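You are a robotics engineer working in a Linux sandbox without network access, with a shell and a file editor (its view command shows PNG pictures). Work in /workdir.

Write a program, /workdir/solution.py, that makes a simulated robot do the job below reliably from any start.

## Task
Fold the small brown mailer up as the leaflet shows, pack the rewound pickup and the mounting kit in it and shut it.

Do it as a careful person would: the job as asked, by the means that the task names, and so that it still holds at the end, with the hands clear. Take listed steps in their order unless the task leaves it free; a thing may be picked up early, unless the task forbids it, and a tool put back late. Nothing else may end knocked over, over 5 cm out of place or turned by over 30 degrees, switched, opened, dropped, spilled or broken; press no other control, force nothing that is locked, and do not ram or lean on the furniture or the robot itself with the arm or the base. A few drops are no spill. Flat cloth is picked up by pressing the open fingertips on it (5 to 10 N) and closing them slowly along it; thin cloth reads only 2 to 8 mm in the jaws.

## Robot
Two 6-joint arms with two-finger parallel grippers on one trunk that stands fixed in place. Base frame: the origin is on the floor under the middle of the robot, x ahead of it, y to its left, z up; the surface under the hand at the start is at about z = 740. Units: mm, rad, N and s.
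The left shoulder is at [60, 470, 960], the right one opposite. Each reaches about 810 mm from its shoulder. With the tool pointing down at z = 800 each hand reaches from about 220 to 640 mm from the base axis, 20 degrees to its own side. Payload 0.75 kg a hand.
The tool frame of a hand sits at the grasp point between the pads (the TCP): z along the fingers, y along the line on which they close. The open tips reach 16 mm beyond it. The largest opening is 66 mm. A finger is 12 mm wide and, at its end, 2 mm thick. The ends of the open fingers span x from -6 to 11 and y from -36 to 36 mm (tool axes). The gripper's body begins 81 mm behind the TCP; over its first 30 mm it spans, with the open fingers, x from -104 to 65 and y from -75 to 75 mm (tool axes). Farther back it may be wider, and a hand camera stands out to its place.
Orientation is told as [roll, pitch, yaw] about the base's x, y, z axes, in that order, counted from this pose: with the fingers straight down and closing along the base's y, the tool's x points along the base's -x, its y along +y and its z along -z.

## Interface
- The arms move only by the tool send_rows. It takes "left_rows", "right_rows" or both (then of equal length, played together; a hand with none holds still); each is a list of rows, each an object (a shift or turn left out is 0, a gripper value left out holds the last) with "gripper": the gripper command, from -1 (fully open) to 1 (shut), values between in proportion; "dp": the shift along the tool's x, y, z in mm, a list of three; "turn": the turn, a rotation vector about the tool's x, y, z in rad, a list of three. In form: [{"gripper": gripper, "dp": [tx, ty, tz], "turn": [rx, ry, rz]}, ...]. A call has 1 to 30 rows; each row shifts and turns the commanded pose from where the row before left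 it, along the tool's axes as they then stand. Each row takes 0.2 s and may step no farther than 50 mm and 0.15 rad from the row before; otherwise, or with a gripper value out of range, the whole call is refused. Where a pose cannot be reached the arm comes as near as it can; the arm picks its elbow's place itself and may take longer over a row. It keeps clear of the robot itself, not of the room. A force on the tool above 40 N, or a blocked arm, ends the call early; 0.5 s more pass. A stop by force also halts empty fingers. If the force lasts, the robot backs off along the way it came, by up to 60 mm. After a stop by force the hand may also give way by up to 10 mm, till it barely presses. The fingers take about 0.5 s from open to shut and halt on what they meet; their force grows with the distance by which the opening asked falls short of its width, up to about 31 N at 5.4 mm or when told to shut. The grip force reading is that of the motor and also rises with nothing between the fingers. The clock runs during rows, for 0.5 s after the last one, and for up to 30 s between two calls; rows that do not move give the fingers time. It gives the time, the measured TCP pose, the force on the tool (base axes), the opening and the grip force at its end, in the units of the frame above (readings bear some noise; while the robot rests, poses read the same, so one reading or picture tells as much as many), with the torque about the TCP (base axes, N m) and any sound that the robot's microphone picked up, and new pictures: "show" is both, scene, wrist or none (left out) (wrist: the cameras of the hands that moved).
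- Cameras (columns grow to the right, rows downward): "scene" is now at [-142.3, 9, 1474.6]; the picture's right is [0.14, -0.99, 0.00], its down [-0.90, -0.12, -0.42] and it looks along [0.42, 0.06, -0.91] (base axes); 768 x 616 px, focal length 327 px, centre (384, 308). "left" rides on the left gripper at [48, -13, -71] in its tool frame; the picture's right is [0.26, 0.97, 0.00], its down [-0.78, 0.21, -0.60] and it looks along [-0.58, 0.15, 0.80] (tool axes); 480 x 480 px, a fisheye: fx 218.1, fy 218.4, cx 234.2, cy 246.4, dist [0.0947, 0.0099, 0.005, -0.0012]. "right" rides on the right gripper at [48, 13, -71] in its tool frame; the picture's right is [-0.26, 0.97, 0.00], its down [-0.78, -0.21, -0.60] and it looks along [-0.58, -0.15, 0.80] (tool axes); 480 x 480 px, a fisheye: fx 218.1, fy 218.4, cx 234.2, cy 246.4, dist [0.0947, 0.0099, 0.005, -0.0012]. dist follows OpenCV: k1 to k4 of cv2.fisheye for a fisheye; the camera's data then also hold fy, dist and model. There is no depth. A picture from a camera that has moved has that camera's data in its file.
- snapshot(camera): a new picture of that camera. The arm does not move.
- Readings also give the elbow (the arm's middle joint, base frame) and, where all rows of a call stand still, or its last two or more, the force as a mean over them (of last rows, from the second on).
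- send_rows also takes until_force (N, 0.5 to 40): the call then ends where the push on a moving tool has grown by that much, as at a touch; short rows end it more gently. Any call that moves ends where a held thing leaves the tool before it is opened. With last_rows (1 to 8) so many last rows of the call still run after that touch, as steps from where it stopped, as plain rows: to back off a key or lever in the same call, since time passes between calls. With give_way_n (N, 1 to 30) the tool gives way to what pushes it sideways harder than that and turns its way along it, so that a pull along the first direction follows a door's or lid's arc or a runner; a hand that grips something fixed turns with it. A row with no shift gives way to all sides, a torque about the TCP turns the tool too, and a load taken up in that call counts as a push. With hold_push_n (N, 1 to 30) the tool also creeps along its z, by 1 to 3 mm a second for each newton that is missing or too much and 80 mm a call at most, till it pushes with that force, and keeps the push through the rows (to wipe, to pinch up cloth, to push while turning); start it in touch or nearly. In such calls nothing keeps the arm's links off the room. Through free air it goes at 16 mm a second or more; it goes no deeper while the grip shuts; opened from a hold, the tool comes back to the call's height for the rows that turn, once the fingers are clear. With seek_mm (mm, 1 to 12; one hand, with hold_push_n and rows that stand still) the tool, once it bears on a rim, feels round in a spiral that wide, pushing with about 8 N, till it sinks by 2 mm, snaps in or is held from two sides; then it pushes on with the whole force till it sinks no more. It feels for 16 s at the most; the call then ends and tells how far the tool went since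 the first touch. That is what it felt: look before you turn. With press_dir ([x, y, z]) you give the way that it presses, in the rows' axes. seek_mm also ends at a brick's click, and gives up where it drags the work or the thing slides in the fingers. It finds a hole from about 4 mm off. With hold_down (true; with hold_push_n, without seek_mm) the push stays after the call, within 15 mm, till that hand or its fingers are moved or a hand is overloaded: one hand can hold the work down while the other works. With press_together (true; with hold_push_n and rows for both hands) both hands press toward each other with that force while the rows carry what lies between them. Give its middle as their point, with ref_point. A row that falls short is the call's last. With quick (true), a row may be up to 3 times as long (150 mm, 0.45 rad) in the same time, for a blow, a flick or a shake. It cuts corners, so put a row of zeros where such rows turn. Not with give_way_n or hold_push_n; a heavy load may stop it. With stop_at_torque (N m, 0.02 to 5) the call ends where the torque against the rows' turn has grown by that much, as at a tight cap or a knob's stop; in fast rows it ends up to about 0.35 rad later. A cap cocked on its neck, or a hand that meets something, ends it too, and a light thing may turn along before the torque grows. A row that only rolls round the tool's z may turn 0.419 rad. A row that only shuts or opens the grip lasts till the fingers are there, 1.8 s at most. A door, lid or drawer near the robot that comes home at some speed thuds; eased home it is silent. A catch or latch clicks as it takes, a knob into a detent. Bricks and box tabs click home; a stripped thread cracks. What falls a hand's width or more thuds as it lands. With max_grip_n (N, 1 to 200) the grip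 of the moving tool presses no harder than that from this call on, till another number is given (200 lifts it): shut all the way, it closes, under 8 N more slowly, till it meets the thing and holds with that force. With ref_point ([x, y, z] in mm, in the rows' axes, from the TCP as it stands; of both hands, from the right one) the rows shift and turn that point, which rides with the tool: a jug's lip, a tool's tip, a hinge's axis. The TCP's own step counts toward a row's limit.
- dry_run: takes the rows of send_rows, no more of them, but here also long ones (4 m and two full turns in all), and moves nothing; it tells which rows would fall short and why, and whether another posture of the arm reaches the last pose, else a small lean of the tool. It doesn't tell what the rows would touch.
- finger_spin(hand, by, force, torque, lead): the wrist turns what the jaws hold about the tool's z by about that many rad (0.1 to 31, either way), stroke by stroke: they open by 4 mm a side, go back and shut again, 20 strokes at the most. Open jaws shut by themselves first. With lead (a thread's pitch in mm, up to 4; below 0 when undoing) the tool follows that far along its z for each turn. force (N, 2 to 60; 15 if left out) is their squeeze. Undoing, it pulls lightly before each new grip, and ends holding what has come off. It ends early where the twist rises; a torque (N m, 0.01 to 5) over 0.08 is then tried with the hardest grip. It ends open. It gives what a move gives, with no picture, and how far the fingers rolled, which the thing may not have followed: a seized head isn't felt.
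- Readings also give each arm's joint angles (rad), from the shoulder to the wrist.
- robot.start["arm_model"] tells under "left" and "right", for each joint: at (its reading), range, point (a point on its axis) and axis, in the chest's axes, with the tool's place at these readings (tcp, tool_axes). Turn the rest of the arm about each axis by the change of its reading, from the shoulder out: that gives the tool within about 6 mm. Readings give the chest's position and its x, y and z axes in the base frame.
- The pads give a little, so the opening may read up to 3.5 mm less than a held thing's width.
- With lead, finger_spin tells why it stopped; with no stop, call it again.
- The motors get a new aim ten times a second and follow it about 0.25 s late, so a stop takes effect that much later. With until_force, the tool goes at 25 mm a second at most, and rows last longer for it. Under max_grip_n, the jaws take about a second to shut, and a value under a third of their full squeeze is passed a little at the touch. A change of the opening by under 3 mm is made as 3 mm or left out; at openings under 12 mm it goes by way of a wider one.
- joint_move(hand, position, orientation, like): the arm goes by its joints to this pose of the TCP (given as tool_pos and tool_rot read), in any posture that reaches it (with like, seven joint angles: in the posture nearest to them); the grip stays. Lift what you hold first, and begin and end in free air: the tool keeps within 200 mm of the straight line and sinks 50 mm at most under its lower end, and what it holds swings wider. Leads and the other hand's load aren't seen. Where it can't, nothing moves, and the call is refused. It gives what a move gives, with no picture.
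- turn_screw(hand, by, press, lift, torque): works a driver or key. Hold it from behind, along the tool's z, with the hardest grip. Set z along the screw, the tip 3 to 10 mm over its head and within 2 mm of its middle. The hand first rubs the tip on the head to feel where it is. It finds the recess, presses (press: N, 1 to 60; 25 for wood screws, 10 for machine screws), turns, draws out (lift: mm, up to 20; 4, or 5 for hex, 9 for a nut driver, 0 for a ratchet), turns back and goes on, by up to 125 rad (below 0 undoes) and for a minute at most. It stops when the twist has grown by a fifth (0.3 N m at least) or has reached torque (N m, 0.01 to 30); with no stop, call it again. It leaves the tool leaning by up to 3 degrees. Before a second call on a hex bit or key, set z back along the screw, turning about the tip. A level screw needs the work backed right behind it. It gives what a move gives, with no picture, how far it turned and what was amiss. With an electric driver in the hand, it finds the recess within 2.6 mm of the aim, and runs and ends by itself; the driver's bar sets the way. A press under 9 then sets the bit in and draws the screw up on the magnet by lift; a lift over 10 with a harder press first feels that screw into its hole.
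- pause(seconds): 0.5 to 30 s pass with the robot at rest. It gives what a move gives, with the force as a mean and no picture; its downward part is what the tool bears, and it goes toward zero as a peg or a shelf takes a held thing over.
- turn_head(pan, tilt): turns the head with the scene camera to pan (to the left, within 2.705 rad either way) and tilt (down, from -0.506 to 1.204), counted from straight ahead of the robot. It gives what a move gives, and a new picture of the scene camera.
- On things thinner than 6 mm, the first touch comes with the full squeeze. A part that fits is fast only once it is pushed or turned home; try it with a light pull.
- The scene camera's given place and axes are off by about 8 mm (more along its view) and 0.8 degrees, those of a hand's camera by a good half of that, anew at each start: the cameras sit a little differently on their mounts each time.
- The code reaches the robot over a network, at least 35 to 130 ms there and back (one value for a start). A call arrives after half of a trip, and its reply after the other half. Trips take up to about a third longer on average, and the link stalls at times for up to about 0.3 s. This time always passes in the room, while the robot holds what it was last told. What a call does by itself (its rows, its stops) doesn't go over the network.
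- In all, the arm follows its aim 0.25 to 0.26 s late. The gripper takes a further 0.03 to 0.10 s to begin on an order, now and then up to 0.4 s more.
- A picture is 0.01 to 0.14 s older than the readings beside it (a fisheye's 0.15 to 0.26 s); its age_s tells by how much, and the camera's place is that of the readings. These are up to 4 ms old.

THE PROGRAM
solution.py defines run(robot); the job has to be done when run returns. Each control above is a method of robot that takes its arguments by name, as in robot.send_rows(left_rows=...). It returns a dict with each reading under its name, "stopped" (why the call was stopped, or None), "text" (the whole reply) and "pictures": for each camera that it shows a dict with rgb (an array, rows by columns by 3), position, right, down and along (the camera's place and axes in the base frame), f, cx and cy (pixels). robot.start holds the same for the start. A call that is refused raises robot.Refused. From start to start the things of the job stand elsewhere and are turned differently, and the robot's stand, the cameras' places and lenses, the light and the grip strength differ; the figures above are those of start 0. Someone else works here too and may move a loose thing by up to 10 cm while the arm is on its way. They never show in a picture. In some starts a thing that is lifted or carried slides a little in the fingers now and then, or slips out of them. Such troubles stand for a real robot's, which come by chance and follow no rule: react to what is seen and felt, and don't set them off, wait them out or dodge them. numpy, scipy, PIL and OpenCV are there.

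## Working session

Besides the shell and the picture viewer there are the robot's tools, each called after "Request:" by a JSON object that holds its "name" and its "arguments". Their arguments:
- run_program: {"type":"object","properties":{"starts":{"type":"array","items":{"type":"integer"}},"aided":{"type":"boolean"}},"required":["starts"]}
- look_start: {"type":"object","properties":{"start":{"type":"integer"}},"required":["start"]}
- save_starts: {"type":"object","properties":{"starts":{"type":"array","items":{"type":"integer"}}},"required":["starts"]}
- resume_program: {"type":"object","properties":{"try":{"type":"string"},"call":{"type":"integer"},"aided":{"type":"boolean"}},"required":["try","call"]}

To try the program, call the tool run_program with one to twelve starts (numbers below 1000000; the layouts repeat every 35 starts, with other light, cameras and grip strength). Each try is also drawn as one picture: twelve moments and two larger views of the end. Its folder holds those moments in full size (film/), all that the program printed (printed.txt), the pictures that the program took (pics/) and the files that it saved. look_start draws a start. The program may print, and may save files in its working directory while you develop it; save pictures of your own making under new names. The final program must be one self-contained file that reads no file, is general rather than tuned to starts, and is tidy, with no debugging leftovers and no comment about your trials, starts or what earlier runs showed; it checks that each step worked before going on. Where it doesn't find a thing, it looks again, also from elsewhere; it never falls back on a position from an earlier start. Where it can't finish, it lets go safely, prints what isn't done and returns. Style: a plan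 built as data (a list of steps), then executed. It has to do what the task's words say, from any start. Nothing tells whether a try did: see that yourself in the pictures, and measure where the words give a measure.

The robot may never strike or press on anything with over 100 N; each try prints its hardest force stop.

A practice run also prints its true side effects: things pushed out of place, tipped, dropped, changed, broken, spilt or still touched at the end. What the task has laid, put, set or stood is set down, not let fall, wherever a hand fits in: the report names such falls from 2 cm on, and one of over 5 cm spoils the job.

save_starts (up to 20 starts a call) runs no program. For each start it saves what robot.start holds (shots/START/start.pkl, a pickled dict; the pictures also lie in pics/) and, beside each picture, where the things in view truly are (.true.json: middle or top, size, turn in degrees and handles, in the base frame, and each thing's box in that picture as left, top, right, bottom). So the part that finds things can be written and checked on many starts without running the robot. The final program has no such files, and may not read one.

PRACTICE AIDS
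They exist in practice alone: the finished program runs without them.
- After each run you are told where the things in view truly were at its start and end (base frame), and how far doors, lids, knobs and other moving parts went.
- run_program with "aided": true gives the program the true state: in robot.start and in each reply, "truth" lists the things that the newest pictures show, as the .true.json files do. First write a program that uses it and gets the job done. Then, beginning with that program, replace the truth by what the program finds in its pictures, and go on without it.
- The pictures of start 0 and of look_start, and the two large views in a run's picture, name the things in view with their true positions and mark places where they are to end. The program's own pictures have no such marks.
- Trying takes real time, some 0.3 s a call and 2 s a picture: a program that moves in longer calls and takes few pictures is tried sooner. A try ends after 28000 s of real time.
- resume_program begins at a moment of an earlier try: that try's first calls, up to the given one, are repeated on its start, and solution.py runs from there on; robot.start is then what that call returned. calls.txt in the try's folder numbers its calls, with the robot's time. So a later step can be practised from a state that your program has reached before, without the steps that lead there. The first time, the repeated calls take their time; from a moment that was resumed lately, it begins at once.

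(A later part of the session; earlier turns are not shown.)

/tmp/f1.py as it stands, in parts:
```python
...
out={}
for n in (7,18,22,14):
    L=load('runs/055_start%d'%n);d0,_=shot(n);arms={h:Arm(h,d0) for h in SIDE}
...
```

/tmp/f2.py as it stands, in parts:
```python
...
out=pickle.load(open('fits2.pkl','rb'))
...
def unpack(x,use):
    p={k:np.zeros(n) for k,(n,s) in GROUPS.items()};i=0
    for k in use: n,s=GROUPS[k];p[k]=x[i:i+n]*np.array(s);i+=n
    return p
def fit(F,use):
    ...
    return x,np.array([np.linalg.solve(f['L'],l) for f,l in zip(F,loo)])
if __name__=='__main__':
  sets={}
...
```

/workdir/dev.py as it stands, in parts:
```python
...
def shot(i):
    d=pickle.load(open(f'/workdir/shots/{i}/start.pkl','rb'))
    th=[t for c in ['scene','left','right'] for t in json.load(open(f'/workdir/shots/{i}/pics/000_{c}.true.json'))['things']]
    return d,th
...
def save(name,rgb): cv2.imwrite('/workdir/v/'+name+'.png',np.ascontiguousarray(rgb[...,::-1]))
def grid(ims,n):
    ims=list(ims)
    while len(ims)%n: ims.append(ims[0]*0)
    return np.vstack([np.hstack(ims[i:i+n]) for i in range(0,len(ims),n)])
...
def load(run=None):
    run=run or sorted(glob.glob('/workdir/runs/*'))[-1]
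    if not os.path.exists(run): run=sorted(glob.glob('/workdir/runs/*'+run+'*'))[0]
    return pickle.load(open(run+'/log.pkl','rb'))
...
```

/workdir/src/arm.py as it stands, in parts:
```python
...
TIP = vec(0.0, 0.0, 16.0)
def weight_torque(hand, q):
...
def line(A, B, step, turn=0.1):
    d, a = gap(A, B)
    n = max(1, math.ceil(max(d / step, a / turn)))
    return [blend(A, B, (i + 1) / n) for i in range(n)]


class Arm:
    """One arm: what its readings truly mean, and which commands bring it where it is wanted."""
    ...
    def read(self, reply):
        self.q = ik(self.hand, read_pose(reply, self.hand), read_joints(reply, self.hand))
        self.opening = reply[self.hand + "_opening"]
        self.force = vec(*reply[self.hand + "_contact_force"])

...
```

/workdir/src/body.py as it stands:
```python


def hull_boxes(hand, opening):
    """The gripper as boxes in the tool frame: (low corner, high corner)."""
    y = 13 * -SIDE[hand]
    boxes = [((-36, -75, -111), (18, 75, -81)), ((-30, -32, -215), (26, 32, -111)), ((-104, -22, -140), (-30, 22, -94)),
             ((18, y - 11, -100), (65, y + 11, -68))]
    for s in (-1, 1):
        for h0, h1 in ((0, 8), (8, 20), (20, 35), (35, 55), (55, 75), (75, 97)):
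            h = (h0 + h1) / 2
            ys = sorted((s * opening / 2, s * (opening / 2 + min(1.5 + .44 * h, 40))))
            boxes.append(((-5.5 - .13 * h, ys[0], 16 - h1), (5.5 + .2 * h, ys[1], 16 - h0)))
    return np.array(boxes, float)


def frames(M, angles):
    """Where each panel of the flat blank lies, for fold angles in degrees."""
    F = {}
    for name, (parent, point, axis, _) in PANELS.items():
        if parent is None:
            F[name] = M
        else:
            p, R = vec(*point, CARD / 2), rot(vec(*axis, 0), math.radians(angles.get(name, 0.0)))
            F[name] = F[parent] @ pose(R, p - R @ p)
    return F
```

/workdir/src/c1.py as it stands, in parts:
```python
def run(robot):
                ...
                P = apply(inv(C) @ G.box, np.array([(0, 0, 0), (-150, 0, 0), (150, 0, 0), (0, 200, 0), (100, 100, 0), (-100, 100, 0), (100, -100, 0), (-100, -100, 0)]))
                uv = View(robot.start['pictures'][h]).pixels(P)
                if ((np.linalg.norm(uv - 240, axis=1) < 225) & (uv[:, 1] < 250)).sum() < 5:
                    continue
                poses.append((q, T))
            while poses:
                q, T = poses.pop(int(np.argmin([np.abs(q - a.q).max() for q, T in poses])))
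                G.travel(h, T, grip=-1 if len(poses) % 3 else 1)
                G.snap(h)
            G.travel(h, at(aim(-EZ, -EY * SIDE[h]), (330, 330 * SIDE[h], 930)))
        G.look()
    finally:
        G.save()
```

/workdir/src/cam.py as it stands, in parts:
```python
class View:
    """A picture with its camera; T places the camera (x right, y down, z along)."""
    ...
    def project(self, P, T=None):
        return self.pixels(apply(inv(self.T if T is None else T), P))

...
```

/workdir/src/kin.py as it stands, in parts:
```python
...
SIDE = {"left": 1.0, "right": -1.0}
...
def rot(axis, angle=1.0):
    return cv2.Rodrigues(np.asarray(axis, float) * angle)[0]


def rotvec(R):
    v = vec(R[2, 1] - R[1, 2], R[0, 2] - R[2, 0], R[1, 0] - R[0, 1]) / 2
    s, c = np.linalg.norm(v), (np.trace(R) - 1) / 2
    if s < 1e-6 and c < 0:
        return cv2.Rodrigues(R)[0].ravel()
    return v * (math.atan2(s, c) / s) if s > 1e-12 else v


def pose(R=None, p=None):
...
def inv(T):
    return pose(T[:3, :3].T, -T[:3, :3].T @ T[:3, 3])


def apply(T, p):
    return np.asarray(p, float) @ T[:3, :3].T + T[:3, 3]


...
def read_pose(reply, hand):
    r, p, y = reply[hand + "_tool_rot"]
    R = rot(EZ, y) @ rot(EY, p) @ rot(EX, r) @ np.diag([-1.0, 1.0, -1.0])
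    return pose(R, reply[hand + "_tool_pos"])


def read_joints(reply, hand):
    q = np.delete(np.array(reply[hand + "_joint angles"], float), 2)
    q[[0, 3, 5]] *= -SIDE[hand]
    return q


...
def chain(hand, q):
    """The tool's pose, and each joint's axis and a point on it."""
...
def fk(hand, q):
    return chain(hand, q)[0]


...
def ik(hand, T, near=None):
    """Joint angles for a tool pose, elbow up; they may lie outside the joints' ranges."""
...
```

```bash
cd /workdir; cat > /tmp/f3.py <<'E'
src=open('/tmp/f2.py').read().split("if __name__")[0];exec(src)
import matplotlib
E
python3 /tmp/f3.py 2>&1 | tail -1
cat > /tmp/f3.py <<'E'
src=open('/tmp/f2.py').read().split("if __name__")[0];exec(src)
ims=[]
for n,o in out.items():
  L=load('runs/055_start%d'%n)
  for h in SIDE:
    Q=np.array([d['q'][h] for d in L if h in d.get('pics',{})])
    A=[f for f in o if f['hand']==h]
    for i,f in enumerate(A):
        k=np.abs(Q-f['q']).max(1).argmin();f['late']=f['q']-Q[k];f['dir']=Q[k]-Q[k-1]
    F=[f for f in A if f['n']>.72*f['m'] and np.sqrt(np.diag(np.linalg.inv(f['H']))).max()<1.3]
    for f in F:
        f['g']=weight_torque(h,f['q']);f['L']=np.linalg.cholesky(np.linalg.inv(np.linalg.inv(f['H'])*2+np.diag([.5,.5,.5,.2,.2,.2])**2)).T
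    x,t=fit(F,['off','mount','shift']);E=[]
    for f,d in zip(F,t):
        T,ax,pt=chain(h,f['q']);J=np.vstack([np.cross(ax,f['C'][:3,3]-pt).T*.01,ax.T])
        A_=f['L']@J;E.append(np.linalg.solve(A_.T@A_+np.eye(6)*.1,A_.T@f['L']@d))
    E=np.array(E);print(n,h,'late',np.abs([f['late'] for f in F]).max(0)*100,'sd',E.std(0))
    for j in range(6):
        im=np.full((190,280,3),255,np.uint8);q=np.array([f['q'][j] for f in F])
        cv2.line(im,(0,95),(280,95),(200,200,200));cv2.putText(im,'%d%s j%d %.1f..%.1f'%(n,h[0],j+1,q.min(),q.max()),(3,12),0,.45,(0,0,0))
        for f,e,qq in zip(F,E[:,j],q): cv2.circle(im,(int(10+260*(qq-q.min())/np.ptp(q)),int(95-e*20)),3,(255,0,0) if f['dir'][j]>0 else (0,0,255),-1)
        im[:,0]=0;im[0]=0;ims.append(im)
save('a',grid(ims,6))
E
python3 /tmp/f3.py
```

```text
ModuleNotFoundError: No module named 'matplotlib'
7 left late [0.8  1.02 2.   1.32 1.26 1.53] sd [1.11 1.41 2.37 2.02 1.66 1.73]
7 right late [0.75 1.02 1.84 1.64 1.18 2.05] sd [0.58 0.53 1.12 1.48 0.86 1.09]
18 left late [0.5  0.48 1.04 1.13 0.52 1.44] sd [1.26 1.25 1.76 1.87 1.85 1.25]
18 right late [0.66 1.18 2.32 1.36 0.98 1.84] sd [0.91 0.79 1.28 1.7  1.38 1.35]
22 left late [0.64 1.95 3.78 1.22 1.85 1.28] sd [0.5  0.7  1.14 1.   0.81 0.87]
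22 right late [0.98 1.33 2.76 2.86 1.3  3.78] sd [0.56 0.55 0.82 1.38 0.87 1.12]
14 left late [0.49 2.28 4.34 1.29 2.08 1.38] sd [0.81 0.72 1.15 1.49 1.09 1.22]
14 right late [0.72 1.17 2.32 1.51 0.95 2.26] sd [0.85 1.05 1.52 1.79 1.15 1.3 ]
```

View /workdir/v/a.png

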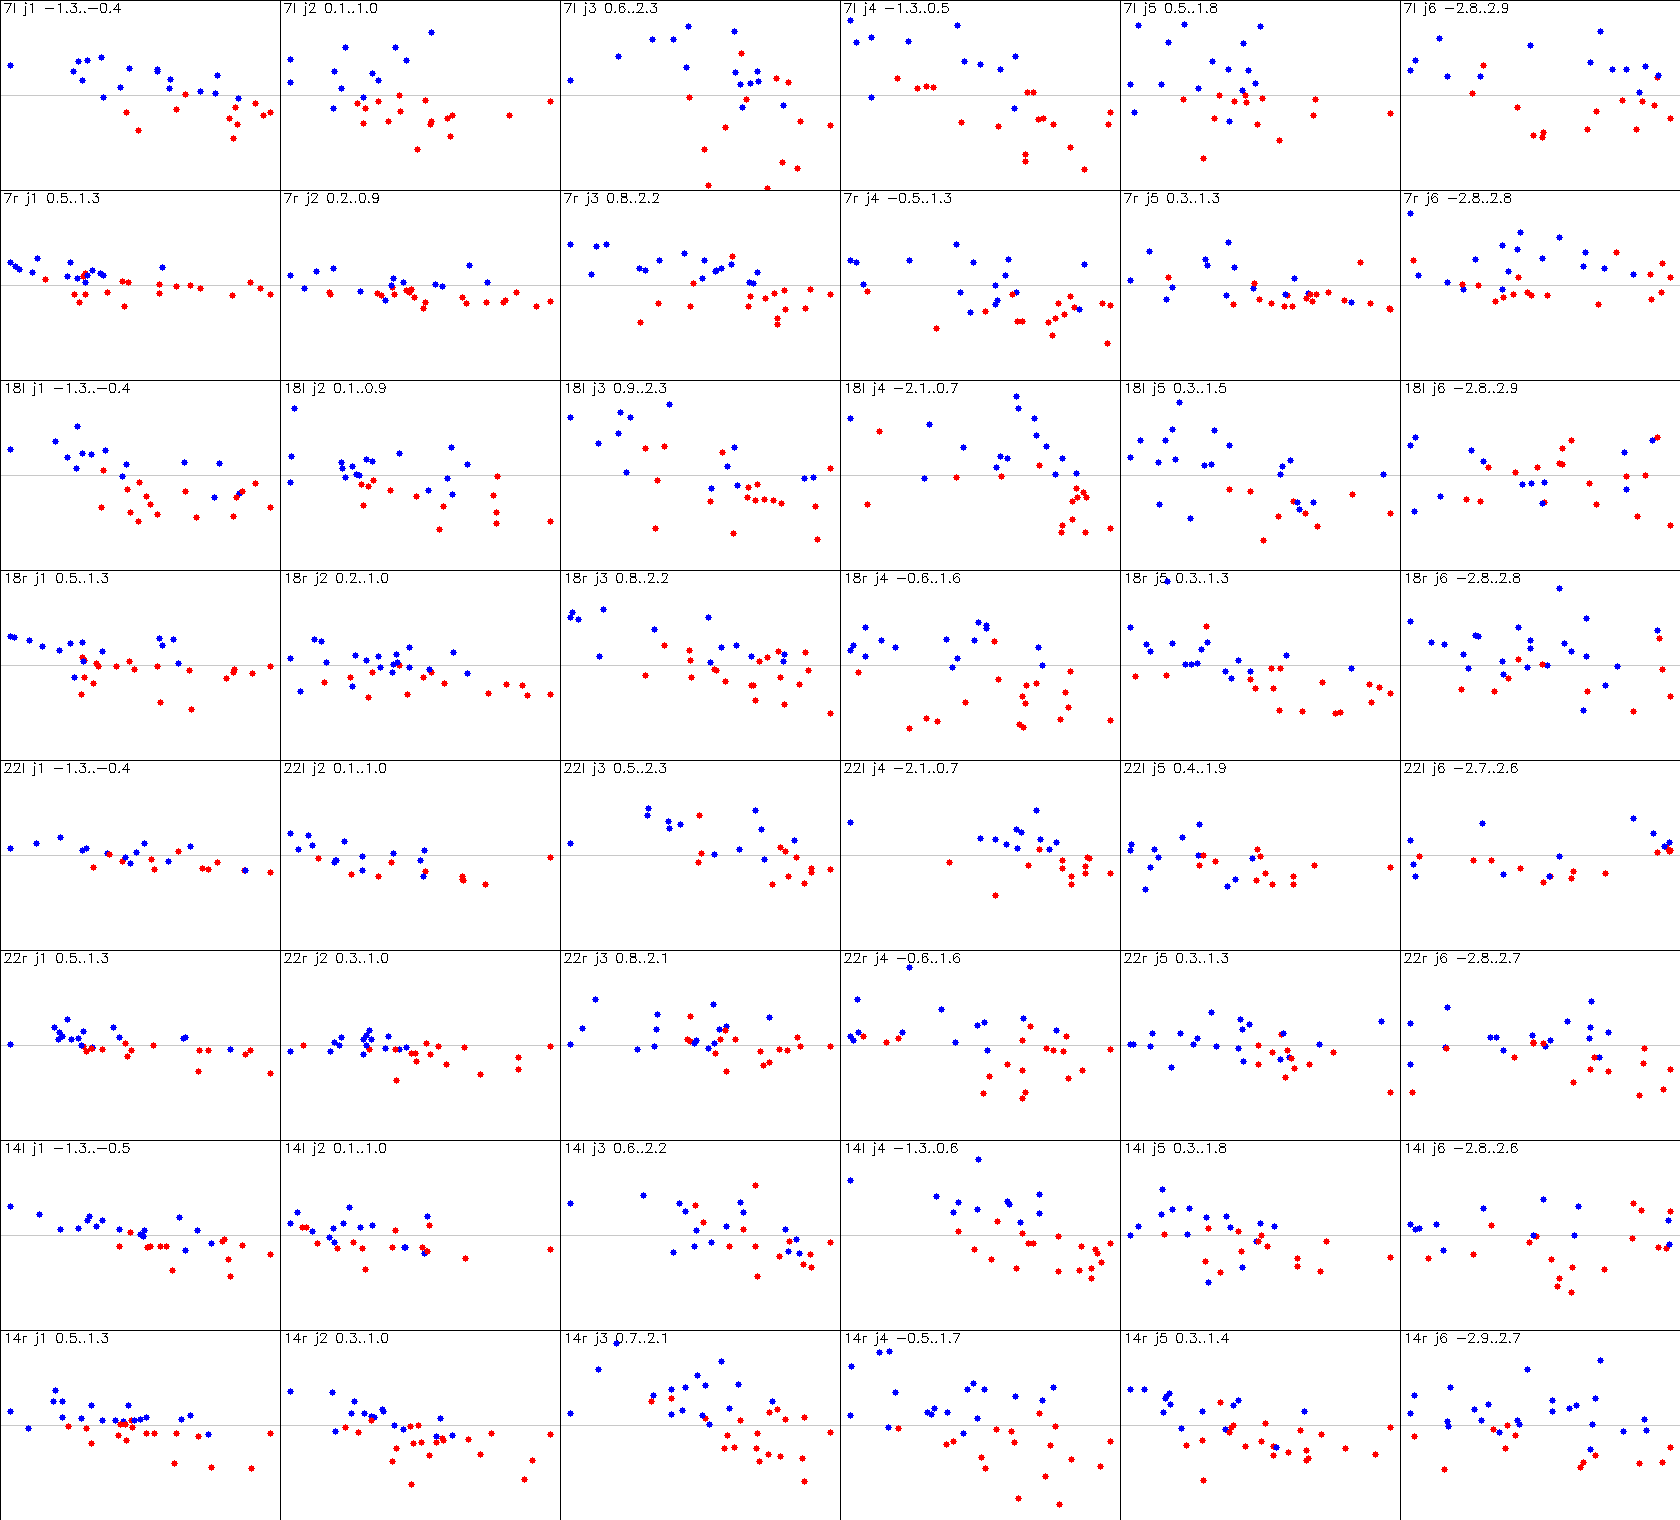

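```bash
cd /workdir
sed -i 's/                G.snap(h)/                G.wait(0.7); G.snap(h)/' src/c1.py; ./mk kin.py cam.py model.py body.py arm.py devrig.py c1.py
```

```text
(no output)
```

Request:
{"name": "run_program", "arguments": {"starts": [7,18,14], "aided": true}}

```text
start 7: the program ran to its end; ended at 254 s after 226 calls; force stops 0; side effects: none; picture: runs/056_start7/film.png
truly, at the start (base frame, mm): small brown mailer middle [302.0, 68.0, 741.0], turned -88.0 degrees; rewound pickup middle [410.0, -174.0, 756.0], turned 130.0 degrees; small brown mailer inside top [306.0, 68.0, 743.0], turned -88.0 degrees; mounting kit middle [347.0, -226.0, 756.0], turned 130.0 degrees; small brown mailer back wall middle [383.0, 71.0, 741.0], turned to -0.0 degrees (shut 90.0, open 0.0); small brown mailer left back ear middle [378.0, 173.0, 741.0], turned to 0.0 degrees (shut 90.0, open 0.0); small brown mailer left outer wall middle [298.0, 181.0, 741.0], turned to -0.0 degrees (shut 90.0, open 0.0); small brown mailer front wall middle [222.0, 65.0, 741.0], turned to 0.0 degrees (shut 90.0, open 0.0); small brown mailer left wall top middle [297.0, 214.0, 741.0], turned to -0.0 degrees (shut 90.0, open 0.0); small brown mailer left front ear middle [219.0, 168.0, 741.0], turned to -0.0 degrees (shut 90.0, open 0.0); small brown mailer lid middle [463.0, 74.0, 741.0], turned to -0.0 degrees (shut 90.0, open 0.0); small brown mailer right back ear middle [385.0, -31.0, 741.0], turned to 0.0 degrees (shut 90.0, open 0.0); small brown mailer left lid wing middle [459.0, 167.0, 741.0], turned to 0.0 degrees (shut 90.0, open 0.0); small brown mailer left inner wall middle [296.0, 246.0, 741.0], turned to -0.0 degrees (shut 90.0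, open 0.0); small brown mailer right outer wall middle [306.0, -45.0, 741.0], turned to -0.0 degrees (shut 90.0, open 0.0); small brown mailer right front ear middle [226.0, -37.0, 741.0], turned to -0.0 degrees (shut 90.0, open 0.0)
truly, at the end (base frame, mm): small brown mailer middle [302.0, 68.0, 741.0], turned -88.0 degrees; rewound pickup middle [410.0, -174.0, 756.0], turned 130.0 degrees; small brown mailer inside top [306.0, 68.0, 743.0], turned -88.0 degrees; mounting kit middle [347.0, -226.0, 756.0], turned 130.0 degrees; small brown mailer left inner wall middle [296.0, 246.0, 741.0], turned to -0.0 degrees (shut 90.0, open 0.0); small brown mailer left wall top middle [297.0, 214.0, 741.0], turned to -0.0 degrees (shut 90.0, open 0.0); order board middle [376.0, -202.0, 744.0], turned 130.0 degrees; small brown mailer left outer wall middle [298.0, 181.0, 741.0], turned to -0.0 degrees (shut 90.0, open 0.0); small brown mailer left back ear middle [378.0, 173.0, 741.0], turned to 0.0 degrees (shut 90.0, open 0.0); small brown mailer left front ear middle [219.0, 168.0, 741.0], turned to -0.0 degrees (shut 90.0, open 0.0); small brown mailer left lid wing middle [459.0, 167.0, 741.0], turned to 0.0 degrees (shut 90.0, open 0.0); small brown mailer right inner wall middle [309.0, -109.0, 741.0], turned to -0.0 degrees (shut 90.0, open 0.0); small brown mailer right wall top middle [308.0, -78.0, 741.0], turned to -0.0 degrees (shut 90.0, open 0.0); small brown mailer back wall middle [383.0, 71.0, 741.0], turned to -0.0 degrees (shut 90.0, open 0.0); small brown mailer front wall middle [222.0, 65.0, 741.0], turned to 0.0 degrees (shut 90.0, open 0.0); small brown mailer right outer wall middle [306.0, -45.0, 741.0], turned to -0.0 degrees (shut 90.0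, open 0.0)
truly, parts that move: small brown mailer back wall turns from 90 (shut) to 0 (open) degrees: -0 at the start, -0 to -0 on the way, -0 at the end; small brown mailer left back ear turns from 90 (shut) to 0 (open) degrees: 0 at the start, 0 to 0 on the way, 0 at the end; small brown mailer left outer wall turns from 90 (shut) to 0 (open) degrees: -0 at the start, -0 to -0 on the way, -0 at the end; small brown mailer front wall turns from 90 (shut) to 0 (open) degrees: 0 at the start, 0 to 0 on the way, 0 at the end; small brown mailer left wall top turns from 90 (shut) to 0 (open) degrees: -0 at the start, -0 to -0 on the way, -0 at the end; small brown mailer left front ear turns from 90 (shut) to 0 (open) degrees: -0 at the start, -0 to -0 on the way, -0 at the end; small brown mailer lid turns from 90 (shut) to 0 (open) degrees: -0 at the start, -0 to -0 on the way, -0 at the end; small brown mailer right back ear turns from 90 (shut) to 0 (open) degrees: 0 at the start, 0 to 0 on the way, 0 at the end

start 18: the program ran to its end; ended at 237 s after 224 calls; force stops 0; side effects: none; picture: runs/056_start18/film.png
truly, at the start (base frame, mm): small brown mailer middle [394.0, 104.0, 741.0], turned -119.0 degrees; rewound pickup middle [429.0, -170.0, 756.0], turned -83.0 degrees; small brown mailer inside top [398.0, 102.0, 743.0], turned -119.0 degrees; mounting kit middle [510.0, -159.0, 756.0], turned -83.0 degrees; small brown mailer right inner wall middle [309.0, -52.0, 741.0], turned to -0.0 degrees (shut 90.0, open 0.0); small brown mailer right wall top middle [324.0, -24.0, 741.0], turned to -0.0 degrees (shut 90.0, open 0.0); small brown mailer front wall middle [323.0, 143.0, 741.0], turned to 0.0 degrees (shut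 90.0, open 0.0); small brown mailer right back ear middle [415.0, -24.0, 741.0], turned to 0.0 degrees (shut 90.0, open 0.0); small brown mailer right outer wall middle [340.0, 5.0, 741.0], turned to -0.0 degrees (shut 90.0, open 0.0); small brown mailer right front ear middle [275.0, 52.0, 741.0], turned to -0.0 degrees (shut 90.0, open 0.0); order board middle [473.0, -164.0, 744.0], turned -83.0 degrees; small brown mailer left front ear middle [373.0, 232.0, 741.0], turned to -0.0 degrees (shut 90.0, open 0.0); small brown mailer right lid wing middle [490.0, -55.0, 741.0], turned to 0.0 degrees (shut 90.0, open 0.0); small brown mailer back wall middle [465.0, 65.0, 741.0], turned to -0.0 degrees (shut 90.0, open 0.0); small brown mailer left outer wall middle [448.0, 203.0, 741.0], turned to -0.0 degrees (shut 90.0, open 0.0); small brown mailer left wall top middle [464.0, 232.0, 741.0], turned to -0.0 degrees (shut 90.0, open 0.0)
truly, at the end (base frame, mm): small brown mailer middle [394.0, 104.0, 741.0], turned -119.0 degrees; rewound pickup middle [429.0, -170.0, 756.0], turned -83.0 degrees; small brown mailer inside top [398.0, 102.0, 743.0], turned -119.0 degrees; mounting kit middle [510.0, -159.0, 756.0], turned -83.0 degrees; small brown mailer left front ear middle [373.0, 232.0, 741.0], turned to -0.0 degrees (shut 90.0, open 0.0); small brown mailer left inner wall middle [479.0, 260.0, 741.0], turned to -0.0 degrees (shut 90.0, open 0.0); small brown mailer left wall top middle [464.0, 232.0, 741.0], turned to -0.0 degrees (shut 90.0, open 0.0); small brown mailer left outer wall middle [448.0, 203.0, 741.0], turned to -0.0 degrees (shut 90.0, open 0.0); small brown mailer front wall middle [323.0, 143.0, 741.0], turned to 0.0 degrees (shut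 90.0, open 0.0); order board middle [473.0, -164.0, 744.0], turned -83.0 degrees; small brown mailer left back ear middle [513.0, 156.0, 741.0], turned to 0.0 degrees (shut 90.0, open 0.0); small brown mailer right inner wall middle [309.0, -52.0, 741.0], turned to -0.0 degrees (shut 90.0, open 0.0); small brown mailer right front ear middle [275.0, 52.0, 741.0], turned to -0.0 degrees (shut 90.0, open 0.0); small brown mailer back wall middle [465.0, 65.0, 741.0], turned to -0.0 degrees (shut 90.0, open 0.0); small brown mailer right wall top middle [324.0, -24.0, 741.0], turned to -0.0 degrees (shut 90.0, open 0.0); small brown mailer right back ear middle [415.0, -24.0, 741.0], turned to 0.0 degrees (shut 90.0, open 0.0)
truly, parts that move: small brown mailer right inner wall turns from 90 (shut) to 0 (open) degrees: -0 at the start, -0 to -0 on the way, -0 at the end; small brown mailer right wall top turns from 90 (shut) to 0 (open) degrees: -0 at the start, -0 to -0 on the way, -0 at the end; small brown mailer front wall turns from 90 (shut) to 0 (open) degrees: 0 at the start, 0 to 0 on the way, 0 at the end; small brown mailer right back ear turns from 90 (shut) to 0 (open) degrees: 0 at the start, 0 to 0 on the way, 0 at the end; small brown mailer right outer wall turns from 90 (shut) to 0 (open) degrees: -0 at the start, -0 to -0 on the way, -0 at the end; small brown mailer right front ear turns from 90 (shut) to 0 (open) degrees: -0 at the start, -0 to -0 on the way, -0 at the end; small brown mailer left front ear turns from 90 (shut) to 0 (open) degrees: -0 at the start, -0 to -0 on the way, -0 at the end; small brown mailer right lid wing turns from 90 (shut) to 0 (open) degrees: 0 at the start, 0 to 0 on the way, 0 at the end

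start 14: the program ran to its end; ended at 255 s after 227 calls; force stops 0; side effects: none; picture: runs/056_start14/film.png
truly, at the start (base frame, mm): small brown mailer middle [342.0, 125.0, 741.0], turned -77.0 degrees; rewound pickup middle [375.0, -221.0, 756.0], turned 44.0 degrees; small brown mailer inside top [346.0, 126.0, 743.0], turned -77.0 degrees; mounting kit middle [318.0, -162.0, 756.0], turned 44.0 degrees; small brown mailer front wall middle [263.0, 107.0, 741.0], turned to 0.0 degrees (shut 90.0, open 0.0); small brown mailer back wall middle [421.0, 144.0, 741.0], turned to -0.0 degrees (shut 90.0, open 0.0); small brown mailer right outer wall middle [368.0, 15.0, 741.0], turned to -0.0 degrees (shut 90.0, open 0.0); small brown mailer left outer wall middle [316.0, 235.0, 741.0], turned to -0.0 degrees (shut 90.0, open 0.0); small brown mailer right front ear middle [288.0, 7.0, 741.0], turned to -0.0 degrees (shut 90.0, open 0.0); small brown mailer left front ear middle [241.0, 207.0, 741.0], turned to -0.0 degrees (shut 90.0, open 0.0); small brown mailer right back ear middle [443.0, 44.0, 741.0], turned to 0.0 degrees (shut 90.0, open 0.0); small brown mailer left back ear middle [396.0, 243.0, 741.0], turned to 0.0 degrees (shut 90.0, open 0.0); small brown mailer right wall top middle [375.0, -17.0, 741.0], turned to -0.0 degrees (shut 90.0, open 0.0); small brown mailer left wall top middle [309.0, 267.0, 741.0], turned to -0.0 degrees (shut 90.0, open 0.0); small brown mailer lid middle [498.0, 162.0, 741.0], turned to -0.0 degrees (shut 90.0, open 0.0); small brown mailer right inner wall middle [382.0, -48.0, 741.0], turned to -0.0 degrees (shut 90.0, open 0.0)
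truly, at the end (base frame, mm): small brown mailer middle [342.0, 125.0, 741.0], turned -77.0 degrees; rewound pickup middle [375.0, -221.0, 756.0], turned 44.0 degrees; small brown mailer inside top [346.0, 126.0, 743.0], turned -77.0 degrees; mounting kit middle [318.0, -162.0, 756.0], turned 44.0 degrees; small brown mailer left inner wall middle [302.0, 298.0, 741.0], turned to -0.0 degrees (shut 90.0, open 0.0); small brown mailer left wall top middle [309.0, 267.0, 741.0], turned to -0.0 degrees (shut 90.0, open 0.0); small brown mailer left outer wall middle [316.0, 235.0, 741.0], turned to -0.0 degrees (shut 90.0, open 0.0); small brown mailer left back ear middle [396.0, 243.0, 741.0], turned to 0.0 degrees (shut 90.0, open 0.0); order board middle [345.0, -189.0, 744.0], turned 44.0 degrees; small brown mailer left front ear middle [241.0, 207.0, 741.0], turned to -0.0 degrees (shut 90.0, open 0.0); small brown mailer left lid wing middle [477.0, 253.0, 741.0], turned to 0.0 degrees (shut 90.0, open 0.0); small brown mailer back wall middle [421.0, 144.0, 741.0], turned to -0.0 degrees (shut 90.0, open 0.0); small brown mailer lid middle [498.0, 162.0, 741.0], turned to -0.0 degrees (shut 90.0, open 0.0); small brown mailer front wall middle [263.0, 107.0, 741.0], turned to 0.0 degrees (shut 90.0, open 0.0); red band t-shirt middle [627.0, -373.0, 777.0], its own corners (two of the hem, then the upper outer ends) [[686.0, -347.0, 741.0], [636.0, -394.0, 741.0], [522.0, -361.0, 745.0], [601.0, -332.0, 741.0]], the middle of its top edge [615.0, -359.0, 816.0], 16% lying open; small brown mailer right inner wall middle [382.0, -48.0, 741.0], turned to -0.0 degrees (shut 90.0, open 0.0)
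truly, parts that move: small brown mailer front wall turns from 90 (shut) to 0 (open) degrees: 0 at the start, 0 to 0 on the way, 0 at the end; small brown mailer back wall turns from 90 (shut) to 0 (open) degrees: -0 at the start, -0 to -0 on the way, -0 at the end; small brown mailer right outer wall turns from 90 (shut) to 0 (open) degrees: -0 at the start, -0 to -0 on the way, -0 at the end; small brown mailer left outer wall turns from 90 (shut) to 0 (open) degrees: -0 at the start, -0 to -0 on the way, -0 at the end; small brown mailer right front ear turns from 90 (shut) to 0 (open) degrees: -0 at the start, -0 to -0 on the way, -0 at the end; small brown mailer left front ear turns from 90 (shut) to 0 (open) degrees: -0 at the start, -0 to -0 on the way, -0 at the end; small brown mailer right back ear turns from 90 (shut) to 0 (open) degrees: 0 at the start, 0 to 0 on the way, 0 at the end; small brown mailer left back ear turns from 90 (shut) to 0 (open) degrees: 0 at the start, 0 to 0 on the way, 0 at the end
```

```bash
cd /workdir; sed -i 's/055_start/056_start/; s/(7,18,22,14)/(7,18,14)/' /tmp/f1.py /tmp/f3.py; python3 /tmp/f1.py >/dev/null; python3 /tmp/f2.py | sed 's/array//g'; python3 /tmp/f3.py
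```

```text
[30, 33, 30, 33, 30, 36]
[] [[1.37, 1.06, 1.52, 1.23, 1.41, 0.88], [0.3, 0.25, 0.32, 0.22, 0.19, 0.19]] [1.24 0.24]
      (7, 'left') {'off': ([ 0.5, -0.1,  0.1, -2.9, -6.2,  5. ]), 'mount': ([ 0.3,  4. ,  0.4, -0.8, -0.2,  0. ]), 'shift': ([-10.6,   0.9,   2. ]), 'flex': ([ 0. ,  0. , -0.1,  0.7, -0.3,  0. ])}
      (7, 'right') {'off': ([ 0.3,  0.2, -0.8, -1.9, -1.5,  2. ]), 'mount': ([ 2. ,  0. ,  6.5, -0.8,  0.6,  0.5]), 'shift': ([-3.3,  5.2,  1.7]), 'flex': ([ 0. , -0. ,  0.4,  0.3,  0.3,  0. ])}
      (18, 'left') {'off': ([-0.7, -0.4, -0.5,  2.6,  1. , -1.1]), 'mount': ([ 0.6, -0.1,  1.1, -1. , -0.2, -0.2]), 'shift': ([ 3.4, -2.8,  0.1]), 'flex': ([0. , 0. , 0.3, 0.4, 0.1, 0. ])}
      (18, 'right') {'off': ([-0.2,  1.1, -1.6, -0.1,  2.9, -3.4]), 'mount': ([-2. ,  1.4, -0.8, -0.1,  0.3,  0.1]), 'shift': ([6.6, 3.2, 2.3]), 'flex': ([ 0. , -0.1,  0.5,  0.2,  0.1,  0. ])}
      (14, 'left') {'off': ([-1.4,  0.5, -0.9,  3.8,  3.8, -4.8]), 'mount': ([-2.6, -1.7,  3.4, -0.8,  0. , -0.1]), 'shift': ([ 5.5, -0.7,  0.2]), 'flex': ([ 0. , -0. ,  0.2, -0. ,  0.1,  0. ])}
      (14, 'right') {'off': ([ 0.6,  0. , -0.6, -1.3, -1.1,  3.6]), 'mount': ([ 0.9, -4.1, -3.1, -0.7, -0.5, -0.3]), 'shift': ([-2.7,  0.5, -0.4]), 'flex': ([ 0. , -0. ,  0.2,  0.3,  0.1,  0. ])}
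['flex'] [[1.33, 1.03, 1.45, 0.99, 1.47, 0.85], [0.26, 0.26, 0.33, 0.23, 0.19, 0.19]] [1.19 0.24]
['gain'] [[1.43, 0.69, 1.19, 0.94, 1.17, 0.74], [0.26, 0.26, 0.35, 0.22, 0.2, 0.2]] [1.03 0.25]
['sin'] [[1.44, 0.77, 1.2, 0.92, 1.15, 0.74], [0.27, 0.23, 0.34, 0.25, 0.19, 0.19]] [1.04 0.25]
['play'] [[1.28, 1.02, 1.55, 1.11, 1.42, 0.9], [0.28, 0.24, 0.33, 0.25, 0.2, 0.2]] [1.21 0.25]
['len'] [[1.26, 0.73, 1.2, 0.91, 0.98, 0.76], [0.28, 0.23, 0.34, 0.22, 0.18, 0.21]] [0.97 0.24]
['tilt'] [[1.17, 0.91, 1.49, 0.94, 1.29, 0.93], [0.22, 0.22, 0.33, 0.23, 0.2, 0.2]] [1.12 0.23]
['flex', 'gain'] [[1.53, 0.84, 1.19, 0.96, 1.04, 0.72], [0.24, 0.27, 0.34, 0.21, 0.21, 0.21]] [1.05 0.25]
['flex', 'tilt'] [[1.11, 0.85, 1.44, 0.9, 1.38, 0.85], [0.22, 0.25, 0.35, 0.24, 0.2, 0.2]] [1.09 0.24]
['flex', 'len'] [[1.11, 0.73, 1.22, 0.85, 0.93, 0.74], [0.24, 0.22, 0.35, 0.23, 0.2, 0.21]] [0.93 0.24]
['flex', 'play'] [[1.29, 1.02, 1.5, 0.99, 1.5, 0.84], [0.27, 0.26, 0.32, 0.23, 0.18, 0.19]] [1.19 0.24]
['flex', 'sin'] [[1.52, 0.79, 1.18, 0.96, 1.08, 0.75], [0.25, 0.2, 0.33, 0.23, 0.21, 0.2]] [1.05 0.24]
['flex', 'gain', 'play', 'len', 'tilt', 'sin'] [[1.11, 0.72, 1.17, 0.79, 0.91, 0.76], [0.21, 0.21, 0.29, 0.23, 0.19, 0.21]] [0.91 0.22]
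7 left late [0.64 0.91 1.66 1.63 1.18 1.9 ] sd [0.46 0.45 0.74 0.69 0.61 0.87]
7 right late [0.73 1.06 2.24 2.08 1.1  2.45] sd [0.2  0.29 0.64 0.44 0.44 0.51]
18 left late [0.46 0.5  1.01 0.99 0.48 1.25] sd [0.51 0.38 0.61 0.69 0.69 0.77]
18 right late [0.63 1.48 2.85 1.39 1.27 1.77] sd [0.29 0.32 0.46 0.72 0.44 0.79]
14 left late [0.52 2.27 4.32 0.83 2.04 0.87] sd [0.29 0.54 0.95 0.51 0.62 0.64]
14 right late [0.61 1.14 2.18 1.25 1.33 1.77] sd [0.25 0.23 0.46 0.61 0.42 0.69]
```

```bash
cd /workdir; cat > /tmp/f4.py <<'E'
exec(open('/workdir/dev.py').read())
np.set_printoptions(precision=3)
for n in (7,14):
  L=load('runs/056_start%d'%n);d0,_=shot(n)
  for h in SIDE:
    m0=Arm(h,d0).mount
    X=[inv(fk(h,d['q'][h]))@View(d['pics'][h]).T for d in L if h in d.get('pics',{})]
    D=np.array([np.r_[x[:3,3],rotvec(x[:3,:3]@X[0][:3,:3].T)*100] for x in X])
    print(n,h,D.mean(0),D.std(0),'start',m0[:3,3],rotvec(m0[:3,:3]@X[0][:3,:3].T)*100)
print({k:v for k,v in d0['pictures']['left'].items() if k!='rgb'})
print({k:v for k,v in [d for d in L if 'left' in d.get('pics',{})][0]['pics']['left'].items() if k!='rgb'})
E
python3 /tmp/f4.py
```

```text
7 left [ 47.878 -12.69  -69.741  -0.146  -0.025   0.133] [0.667 0.792 0.298 0.135 0.116 0.079] start [ 49.362 -13.458 -70.023] [ 0.024 -0.165  0.056]
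7 right [ 48.127  12.624 -71.578   0.115   0.025   0.03 ] [1.101 0.967 0.464 0.125 0.089 0.069] start [ 47.283  11.062 -70.987] [ 0.104 -0.195 -0.015]
14 left [ 48.15  -12.478 -69.628  -0.011   0.091   0.103] [0.905 0.955 0.372 0.07  0.075 0.057] start [ 46.928 -12.804 -69.712] [-0.154  0.041  0.09 ]
14 right [ 47.767  12.709 -69.9     0.054  -0.121  -0.059] [1.106 1.184 0.372 0.085 0.082 0.059] start [ 47.453  14.695 -70.614] [ 0.058 -0.033 -0.099]
{'position': array([ 288.2,  103.2, 1080.4]), 'right': array([-0.256,  0.967,  0.013]), 'down': array([0.781, 0.199, 0.593]), 'along': array([ 0.57 ,  0.162, -0.805]), 'f': 218.1, 'cx': 234.2, 'cy': 246.4, 'fy': 218.4, 'dist': array([ 0.095,  0.01 ,  0.005, -0.001]), 'model': 'fisheye', 'age_s': 0.152}
{'position': array([318. , 126.9, 965.4]), 'right': array([-0.985,  0.171,  0.038]), 'down': array([0.164, 0.826, 0.54 ]), 'along': array([ 0.061,  0.538, -0.841]), 'f': 218.1, 'cx': 234.2, 'cy': 246.4, 'fy': 218.4, 'dist': array([ 0.095,  0.01 ,  0.005, -0.001]), 'model': 'fisheye', 'age_s': 0.159}
```

```bash
cd /workdir; cat > /tmp/f5.py <<'E'
src=open('/tmp/f2.py').read().split("if __name__")[0];exec(src)
res={}
for n,o in out.items():
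  L=load('runs/056_start%d'%n)
  for h in SIDE:
    I=[i for i,d in enumerate(L) if h in d.get('pics',{})]
    Q=np.array([L[i]['q'][h] for i in I])
    X=np.mean([inv(fk(h,L[i]['q'][h]))@View(L[i]['pics'][h]).T for i in I],0);U,_,Vt=np.linalg.svd(X[:3,:3]);X[:3,:3]=U@Vt
    F=[f for f in o if f['hand']==h and f['n']>.72*f['m'] and np.sqrt(np.diag(np.linalg.inv(f['H']))).max()<1.3]
    for f in F:
        i=I[np.abs(Q-f['q']).max(1).argmin()];f['mount']=X
        f['qs']=dict(tool=L[i]['q'][h],joints=read_joints(L[i-1],h),cam=ik(h,View(L[i]['pics'][h]).T@inv(X),L[i]['q'][h]))
        f['qs']['mean']=(f['qs']['tool']+f['qs']['cam'])/2
        f['g']=weight_torque(h,f['q']);f['L']=np.linalg.cholesky(np.linalg.inv(np.linalg.inv(f['H'])*2+np.diag([.5,.5,.5,.2,.2,.2])**2)).T
    print(n,h,'joints-tool',np.mean([f['qs']['joints']-f['qs']['tool'] for f in F],0)*100,np.std([f['qs']['joints']-f['qs']['tool'] for f in F],0)*100, 'cam-joints',np.std([f['qs']['joints']-f['qs']['cam'] for f in F],0)*100)
    for k in ('tool','joints','cam'):
      for extra in ([],['flex'],['len']):
        for f in F: f['q']=f['qs'][k]
        x,t=fit(F,['off','mount','shift']+extra)
        if k=='joints' and not extra: print('   ',{a:b.round(1) for a,b in unpack(x,['off','mount','shift']).items() if b.any()})
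        tip=np.array([d[:3]+np.cross(d[3:]*.01,apply(f['C']@inv(f['mount']),TIP)-f['C'][:3,3]) for f,d in zip(F,t)])
        res.setdefault((k,*extra),[]).append((np.median(np.linalg.norm(tip,axis=1)),np.median(np.linalg.norm(t[:,3:],axis=1))*.57))
for k,v in res.items(): print(k,np.array(v)[:,0],np.mean(v,0))
E
python3 /tmp/f5.py | sed 's/array//g'
```

```text
7 left joints-tool [-0.02  0.15 -0.17  0.04 -0.02  0.04] [0.06 0.09 0.1  0.14 0.15 0.13] cam-joints [0.13 0.12 0.16 0.31 0.17 0.44]
    {'off': ([ 0.3, -0.3, -0.2, -2.7, -6.1,  4.8]), 'mount': ([ 0.4,  4.9, -0.7, -1. , -0.3, -0. ]), 'shift': ([-11.5,   0.5,  -0.1])}
7 right joints-tool [-0.02  0.14 -0.17 -0.02 -0.02 -0.07] [0.07 0.07 0.11 0.17 0.12 0.18] cam-joints [0.08 0.17 0.29 0.19 0.22 0.21]
    {'off': ([ 0.1,  0.3,  0.5, -1.9, -1.5,  1.9]), 'mount': ([ 2.3, -0.2,  6.9, -0.9,  0.6,  0.5]), 'shift': ([-3.6,  3.7,  2.3])}
18 left joints-tool [-0.01  0.17 -0.19  0.   -0.01  0.1 ] [0.06 0.09 0.12 0.17 0.16 0.17] cam-joints [0.1  0.08 0.13 0.27 0.13 0.36]
    {'off': ([-0.6, -0. ,  0.1,  2.5,  1.2, -1. ]), 'mount': ([ 0.6,  0.3,  0.7, -1. , -0.2, -0.2]), 'shift': ([ 1.2, -2.1, -0.1])}
18 right joints-tool [-0.01  0.18 -0.2   0.03  0.04 -0.1 ] [0.05 0.08 0.12 0.17 0.11 0.16] cam-joints [0.08 0.24 0.4  0.3  0.31 0.34]
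    {'off': ([-0.2,  0.7,  0. , -0.1,  3. , -3.4]), 'mount': ([-1.7,  1.3, -0.5, -0.2,  0.3,  0.1]), 'shift': ([6.3, 1.6, 1.9])}
14 left joints-tool [-0.01  0.15 -0.17 -0.02 -0.    0.11] [0.08 0.07 0.12 0.15 0.12 0.16] cam-joints [0.08 0.19 0.38 0.15 0.19 0.14]
    {'off': ([-1.3, -0. ,  0.2,  3.8,  3.9, -4.8]), 'mount': ([-2.9, -0.7,  2.2, -0.8,  0. , -0.1]), 'shift': ([ 6.9, -1.5, -1.8])}
14 right joints-tool [-0.    0.17 -0.21  0.02  0.04 -0.1 ] [0.07 0.06 0.08 0.21 0.13 0.19] cam-joints [0.08 0.19 0.35 0.28 0.24 0.34]
    {'off': ([ 0.5,  0.2, -0.2, -1.4, -0.9,  3.6]), 'mount': ([ 0.9, -3.5, -4.3, -0.8, -0.5, -0.3]), 'shift': ([-3. ,  2. , -0.2])}
('tool',) [1.31 1.14 1.56 1.17 1.38 0.86] [1.24 0.25]
('tool', 'flex') [1.28 0.93 1.44 0.99 1.46 0.87] [1.16 0.26]
('tool', 'len') [1.22 0.72 1.11 0.89 1.07 0.82] [0.97 0.26]
('joints',) [1.57 1.23 1.63 1.34 1.32 1.05] [1.36 0.26]
('joints', 'flex') [1.5  1.16 1.74 1.29 1.45 1.06] [1.37 0.25]
('joints', 'len') [1.67 0.89 1.48 1.25 1.09 0.95] [1.22 0.26]
('cam',) [1.4  1.05 1.51 1.24 1.41 0.88] [1.25 0.25]
('cam', 'flex') [1.33 1.03 1.45 1.   1.46 0.84] [1.19 0.24]
('cam', 'len') [1.28 0.74 1.2  0.92 0.99 0.75] [0.98 0.24]
```

```bash
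cd /workdir; cat > /tmp/f6.py <<'E'
src=open('/tmp/f5.py').read().split("    print(n,h,'joints-tool'")[0]
src+='''
    for f in F: f['q']=f['qs']['tool']
    x,t=fit(F,['off','mount','shift']);p=unpack(x,['off','mount','shift'])
    Xm=X@pose(rot(p['mount'][3:]*.01),p['mount'][:3])
    row=[]
    for op,ss in((66,(-1,1)),(0,(1,))):
        ds=[L[i] for i in I if abs(L[i]['open'][h]-op)<3]
        im=np.mean([d['pics'][h]['rgb'] for d in ds],0).astype(np.uint8);v=View(ds[0]['pics'][h]);op=ds[0]['open'][h]
        for s in ss:
            P=np.array([(x_,s*(op/2+y_),z_) for x_,y_,z_ in((5.5,0,16),(-5.5,0,16),(5.5,1.5,16),(9.5,0,-4),(9.5,10.3,-4))]);uv=v.project(P,Xm);u=uv[0].astype(int)
            c=cv2.resize(np.uint8(255*(im[u[1]-15:u[1]+30,u[0]-22:u[0]+23]/255)**.6),None,fx=6,fy=6,interpolation=cv2.INTER_CUBIC).copy()
            for w in uv: cv2.circle(c,tuple(np.int32((w-u+(22.5,15.5))*6)),2,(0,255,0),-1)
            row.append(c)
    ims+=row
save('a',grid(ims,6))
'''
ims=[];exec(src)
E
python3 /tmp/f6.py
```

```text
(no output)
```

View /workdir/v/a.png

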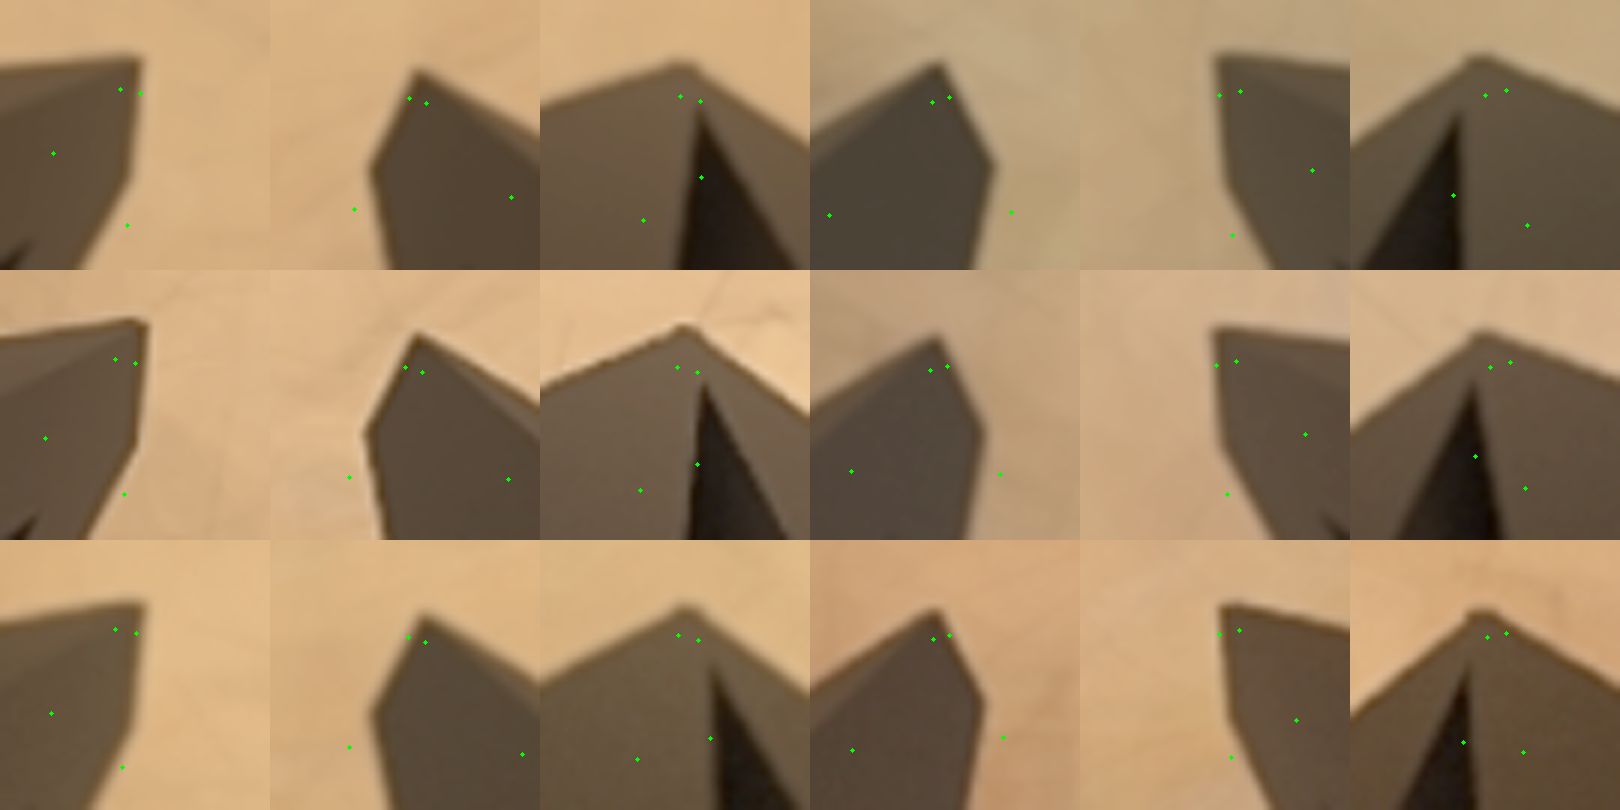

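```bash
cd /workdir; cat > /tmp/f7.py <<'E'
src=open('/tmp/f5.py').read().split("    print(n,h,'joints-tool'")[0]
src+='''
    if n!=7: continue
    for f in F: f['q']=f['qs']['tool']
    x,t=fit(F,['off','mount','shift']);CAL[h]=unpack(x,['off','mount','shift'])
'''
CAL={};exec(src)
for run in ('034','039','040','049'):
  L=load(run+'_start7');O=open(glob.glob('runs/'+run+'_start7')[0]+'/out.txt').read().split('\n')
  for l in O:
    w=l.split()
    if len(w)>3 and w[1] in('down','hold','slide') :
        h={'l':'left','r':'right'}[w[2]];d=[d for d in L if d.get('n')==int(w[0]) and 'now' in d][0]
        q=ik(h,read_pose(d,h),read_joints(d,h));T=fk(h,q+CAL[h]['off']*.01);T[:3,3]+=CAL[h]['shift'];o=d[h+'_opening']
        zs=[apply(T,(0,s*o/2,16))[2]-740 for s in(-1,1)]
        print(run,w[0],w[1],h[0],'tip z',np.round(zs,1),'x_z %.2f z_z %.2f'%(T[2,0],T[2,2]),'old-new',apply(d['now'][h],TIP)-apply(T,TIP),'Fz %.0f'%d[h+'_contact_force'][2])
E
python3 /tmp/f7.py | sed 's/array//g'
```

```text
034 27 hold r tip z [9.6 9.5] x_z -0.73 z_z -0.68 old-new [-0.01  1.87 -0.52] Fz 17
034 31 down l tip z [ 4.2 -0.4] x_z -0.01 z_z -1.00 old-new [ 0.31 -0.71 -0.93] Fz 1
034 49 hold r tip z [9.6 9.3] x_z -0.69 z_z -0.72 old-new [ 0.02  2.28 -0.54] Fz 17
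034 76 hold r tip z [8.6 9.1] x_z -0.73 z_z -0.68 old-new [-0.19  1.87 -0.6 ] Fz 20
034 80 down l tip z [ 3.9 -0.6] x_z 0.00 z_z -1.00 old-new [ 0.67 -1.46 -0.82] Fz 3
034 98 hold r tip z [9.  8.4] x_z -0.69 z_z -0.72 old-new [-0.52  2.12 -0.72] Fz 21
034 133 hold r tip z [9.4 9.1] x_z -0.76 z_z -0.65 old-new [-0.26  1.9  -0.6 ] Fz 17
034 140 down l tip z [0.1 4.5] x_z 0.00 z_z -1.00 old-new [ 0.35 -1.31 -0.79] Fz 4
034 167 down l tip z [64.3 65.3] x_z 0.30 z_z -0.95 old-new [ 0.17 -0.32 -1.53] Fz 26
034 168 down l tip z [63.7 66.3] x_z 0.33 z_z -0.94 old-new [ 0.33 -0.38 -1.53] Fz 3
039 74 hold r tip z [8.5 9.3] x_z -0.73 z_z -0.69 old-new [-0.22  1.85 -0.64] Fz 17
039 78 down l tip z [ 3.8 -0.5] x_z 0.00 z_z -1.00 old-new [ 0.68 -1.47 -0.83] Fz 1
039 96 hold r tip z [8.7 8.6] x_z -0.69 z_z -0.72 old-new [-0.56  2.1  -0.75] Fz 19
039 131 hold r tip z [9.5 9.3] x_z -0.76 z_z -0.65 old-new [-0.29  1.91 -0.62] Fz 18
039 138 down l tip z [0.  4.5] x_z -0.00 z_z -1.00 old-new [ 0.32 -1.26 -0.8 ] Fz 3
040 141 hold r tip z [9.4 9.2] x_z -0.76 z_z -0.66 old-new [-0.29  1.9  -0.63] Fz 20
040 148 down l tip z [0.1 4.6] x_z 0.00 z_z -1.00 old-new [ 0.31 -1.24 -0.8 ] Fz 3
049 188 hold l tip z [45.8 45.8] x_z 0.70 z_z -0.71 old-new [ 0.16 -1.7  -0.31] Fz 7
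049 211 down r tip z [4.9 0.5] x_z -0.00 z_z -1.00 old-new [-0.51  0.73 -1.72] Fz -0
```

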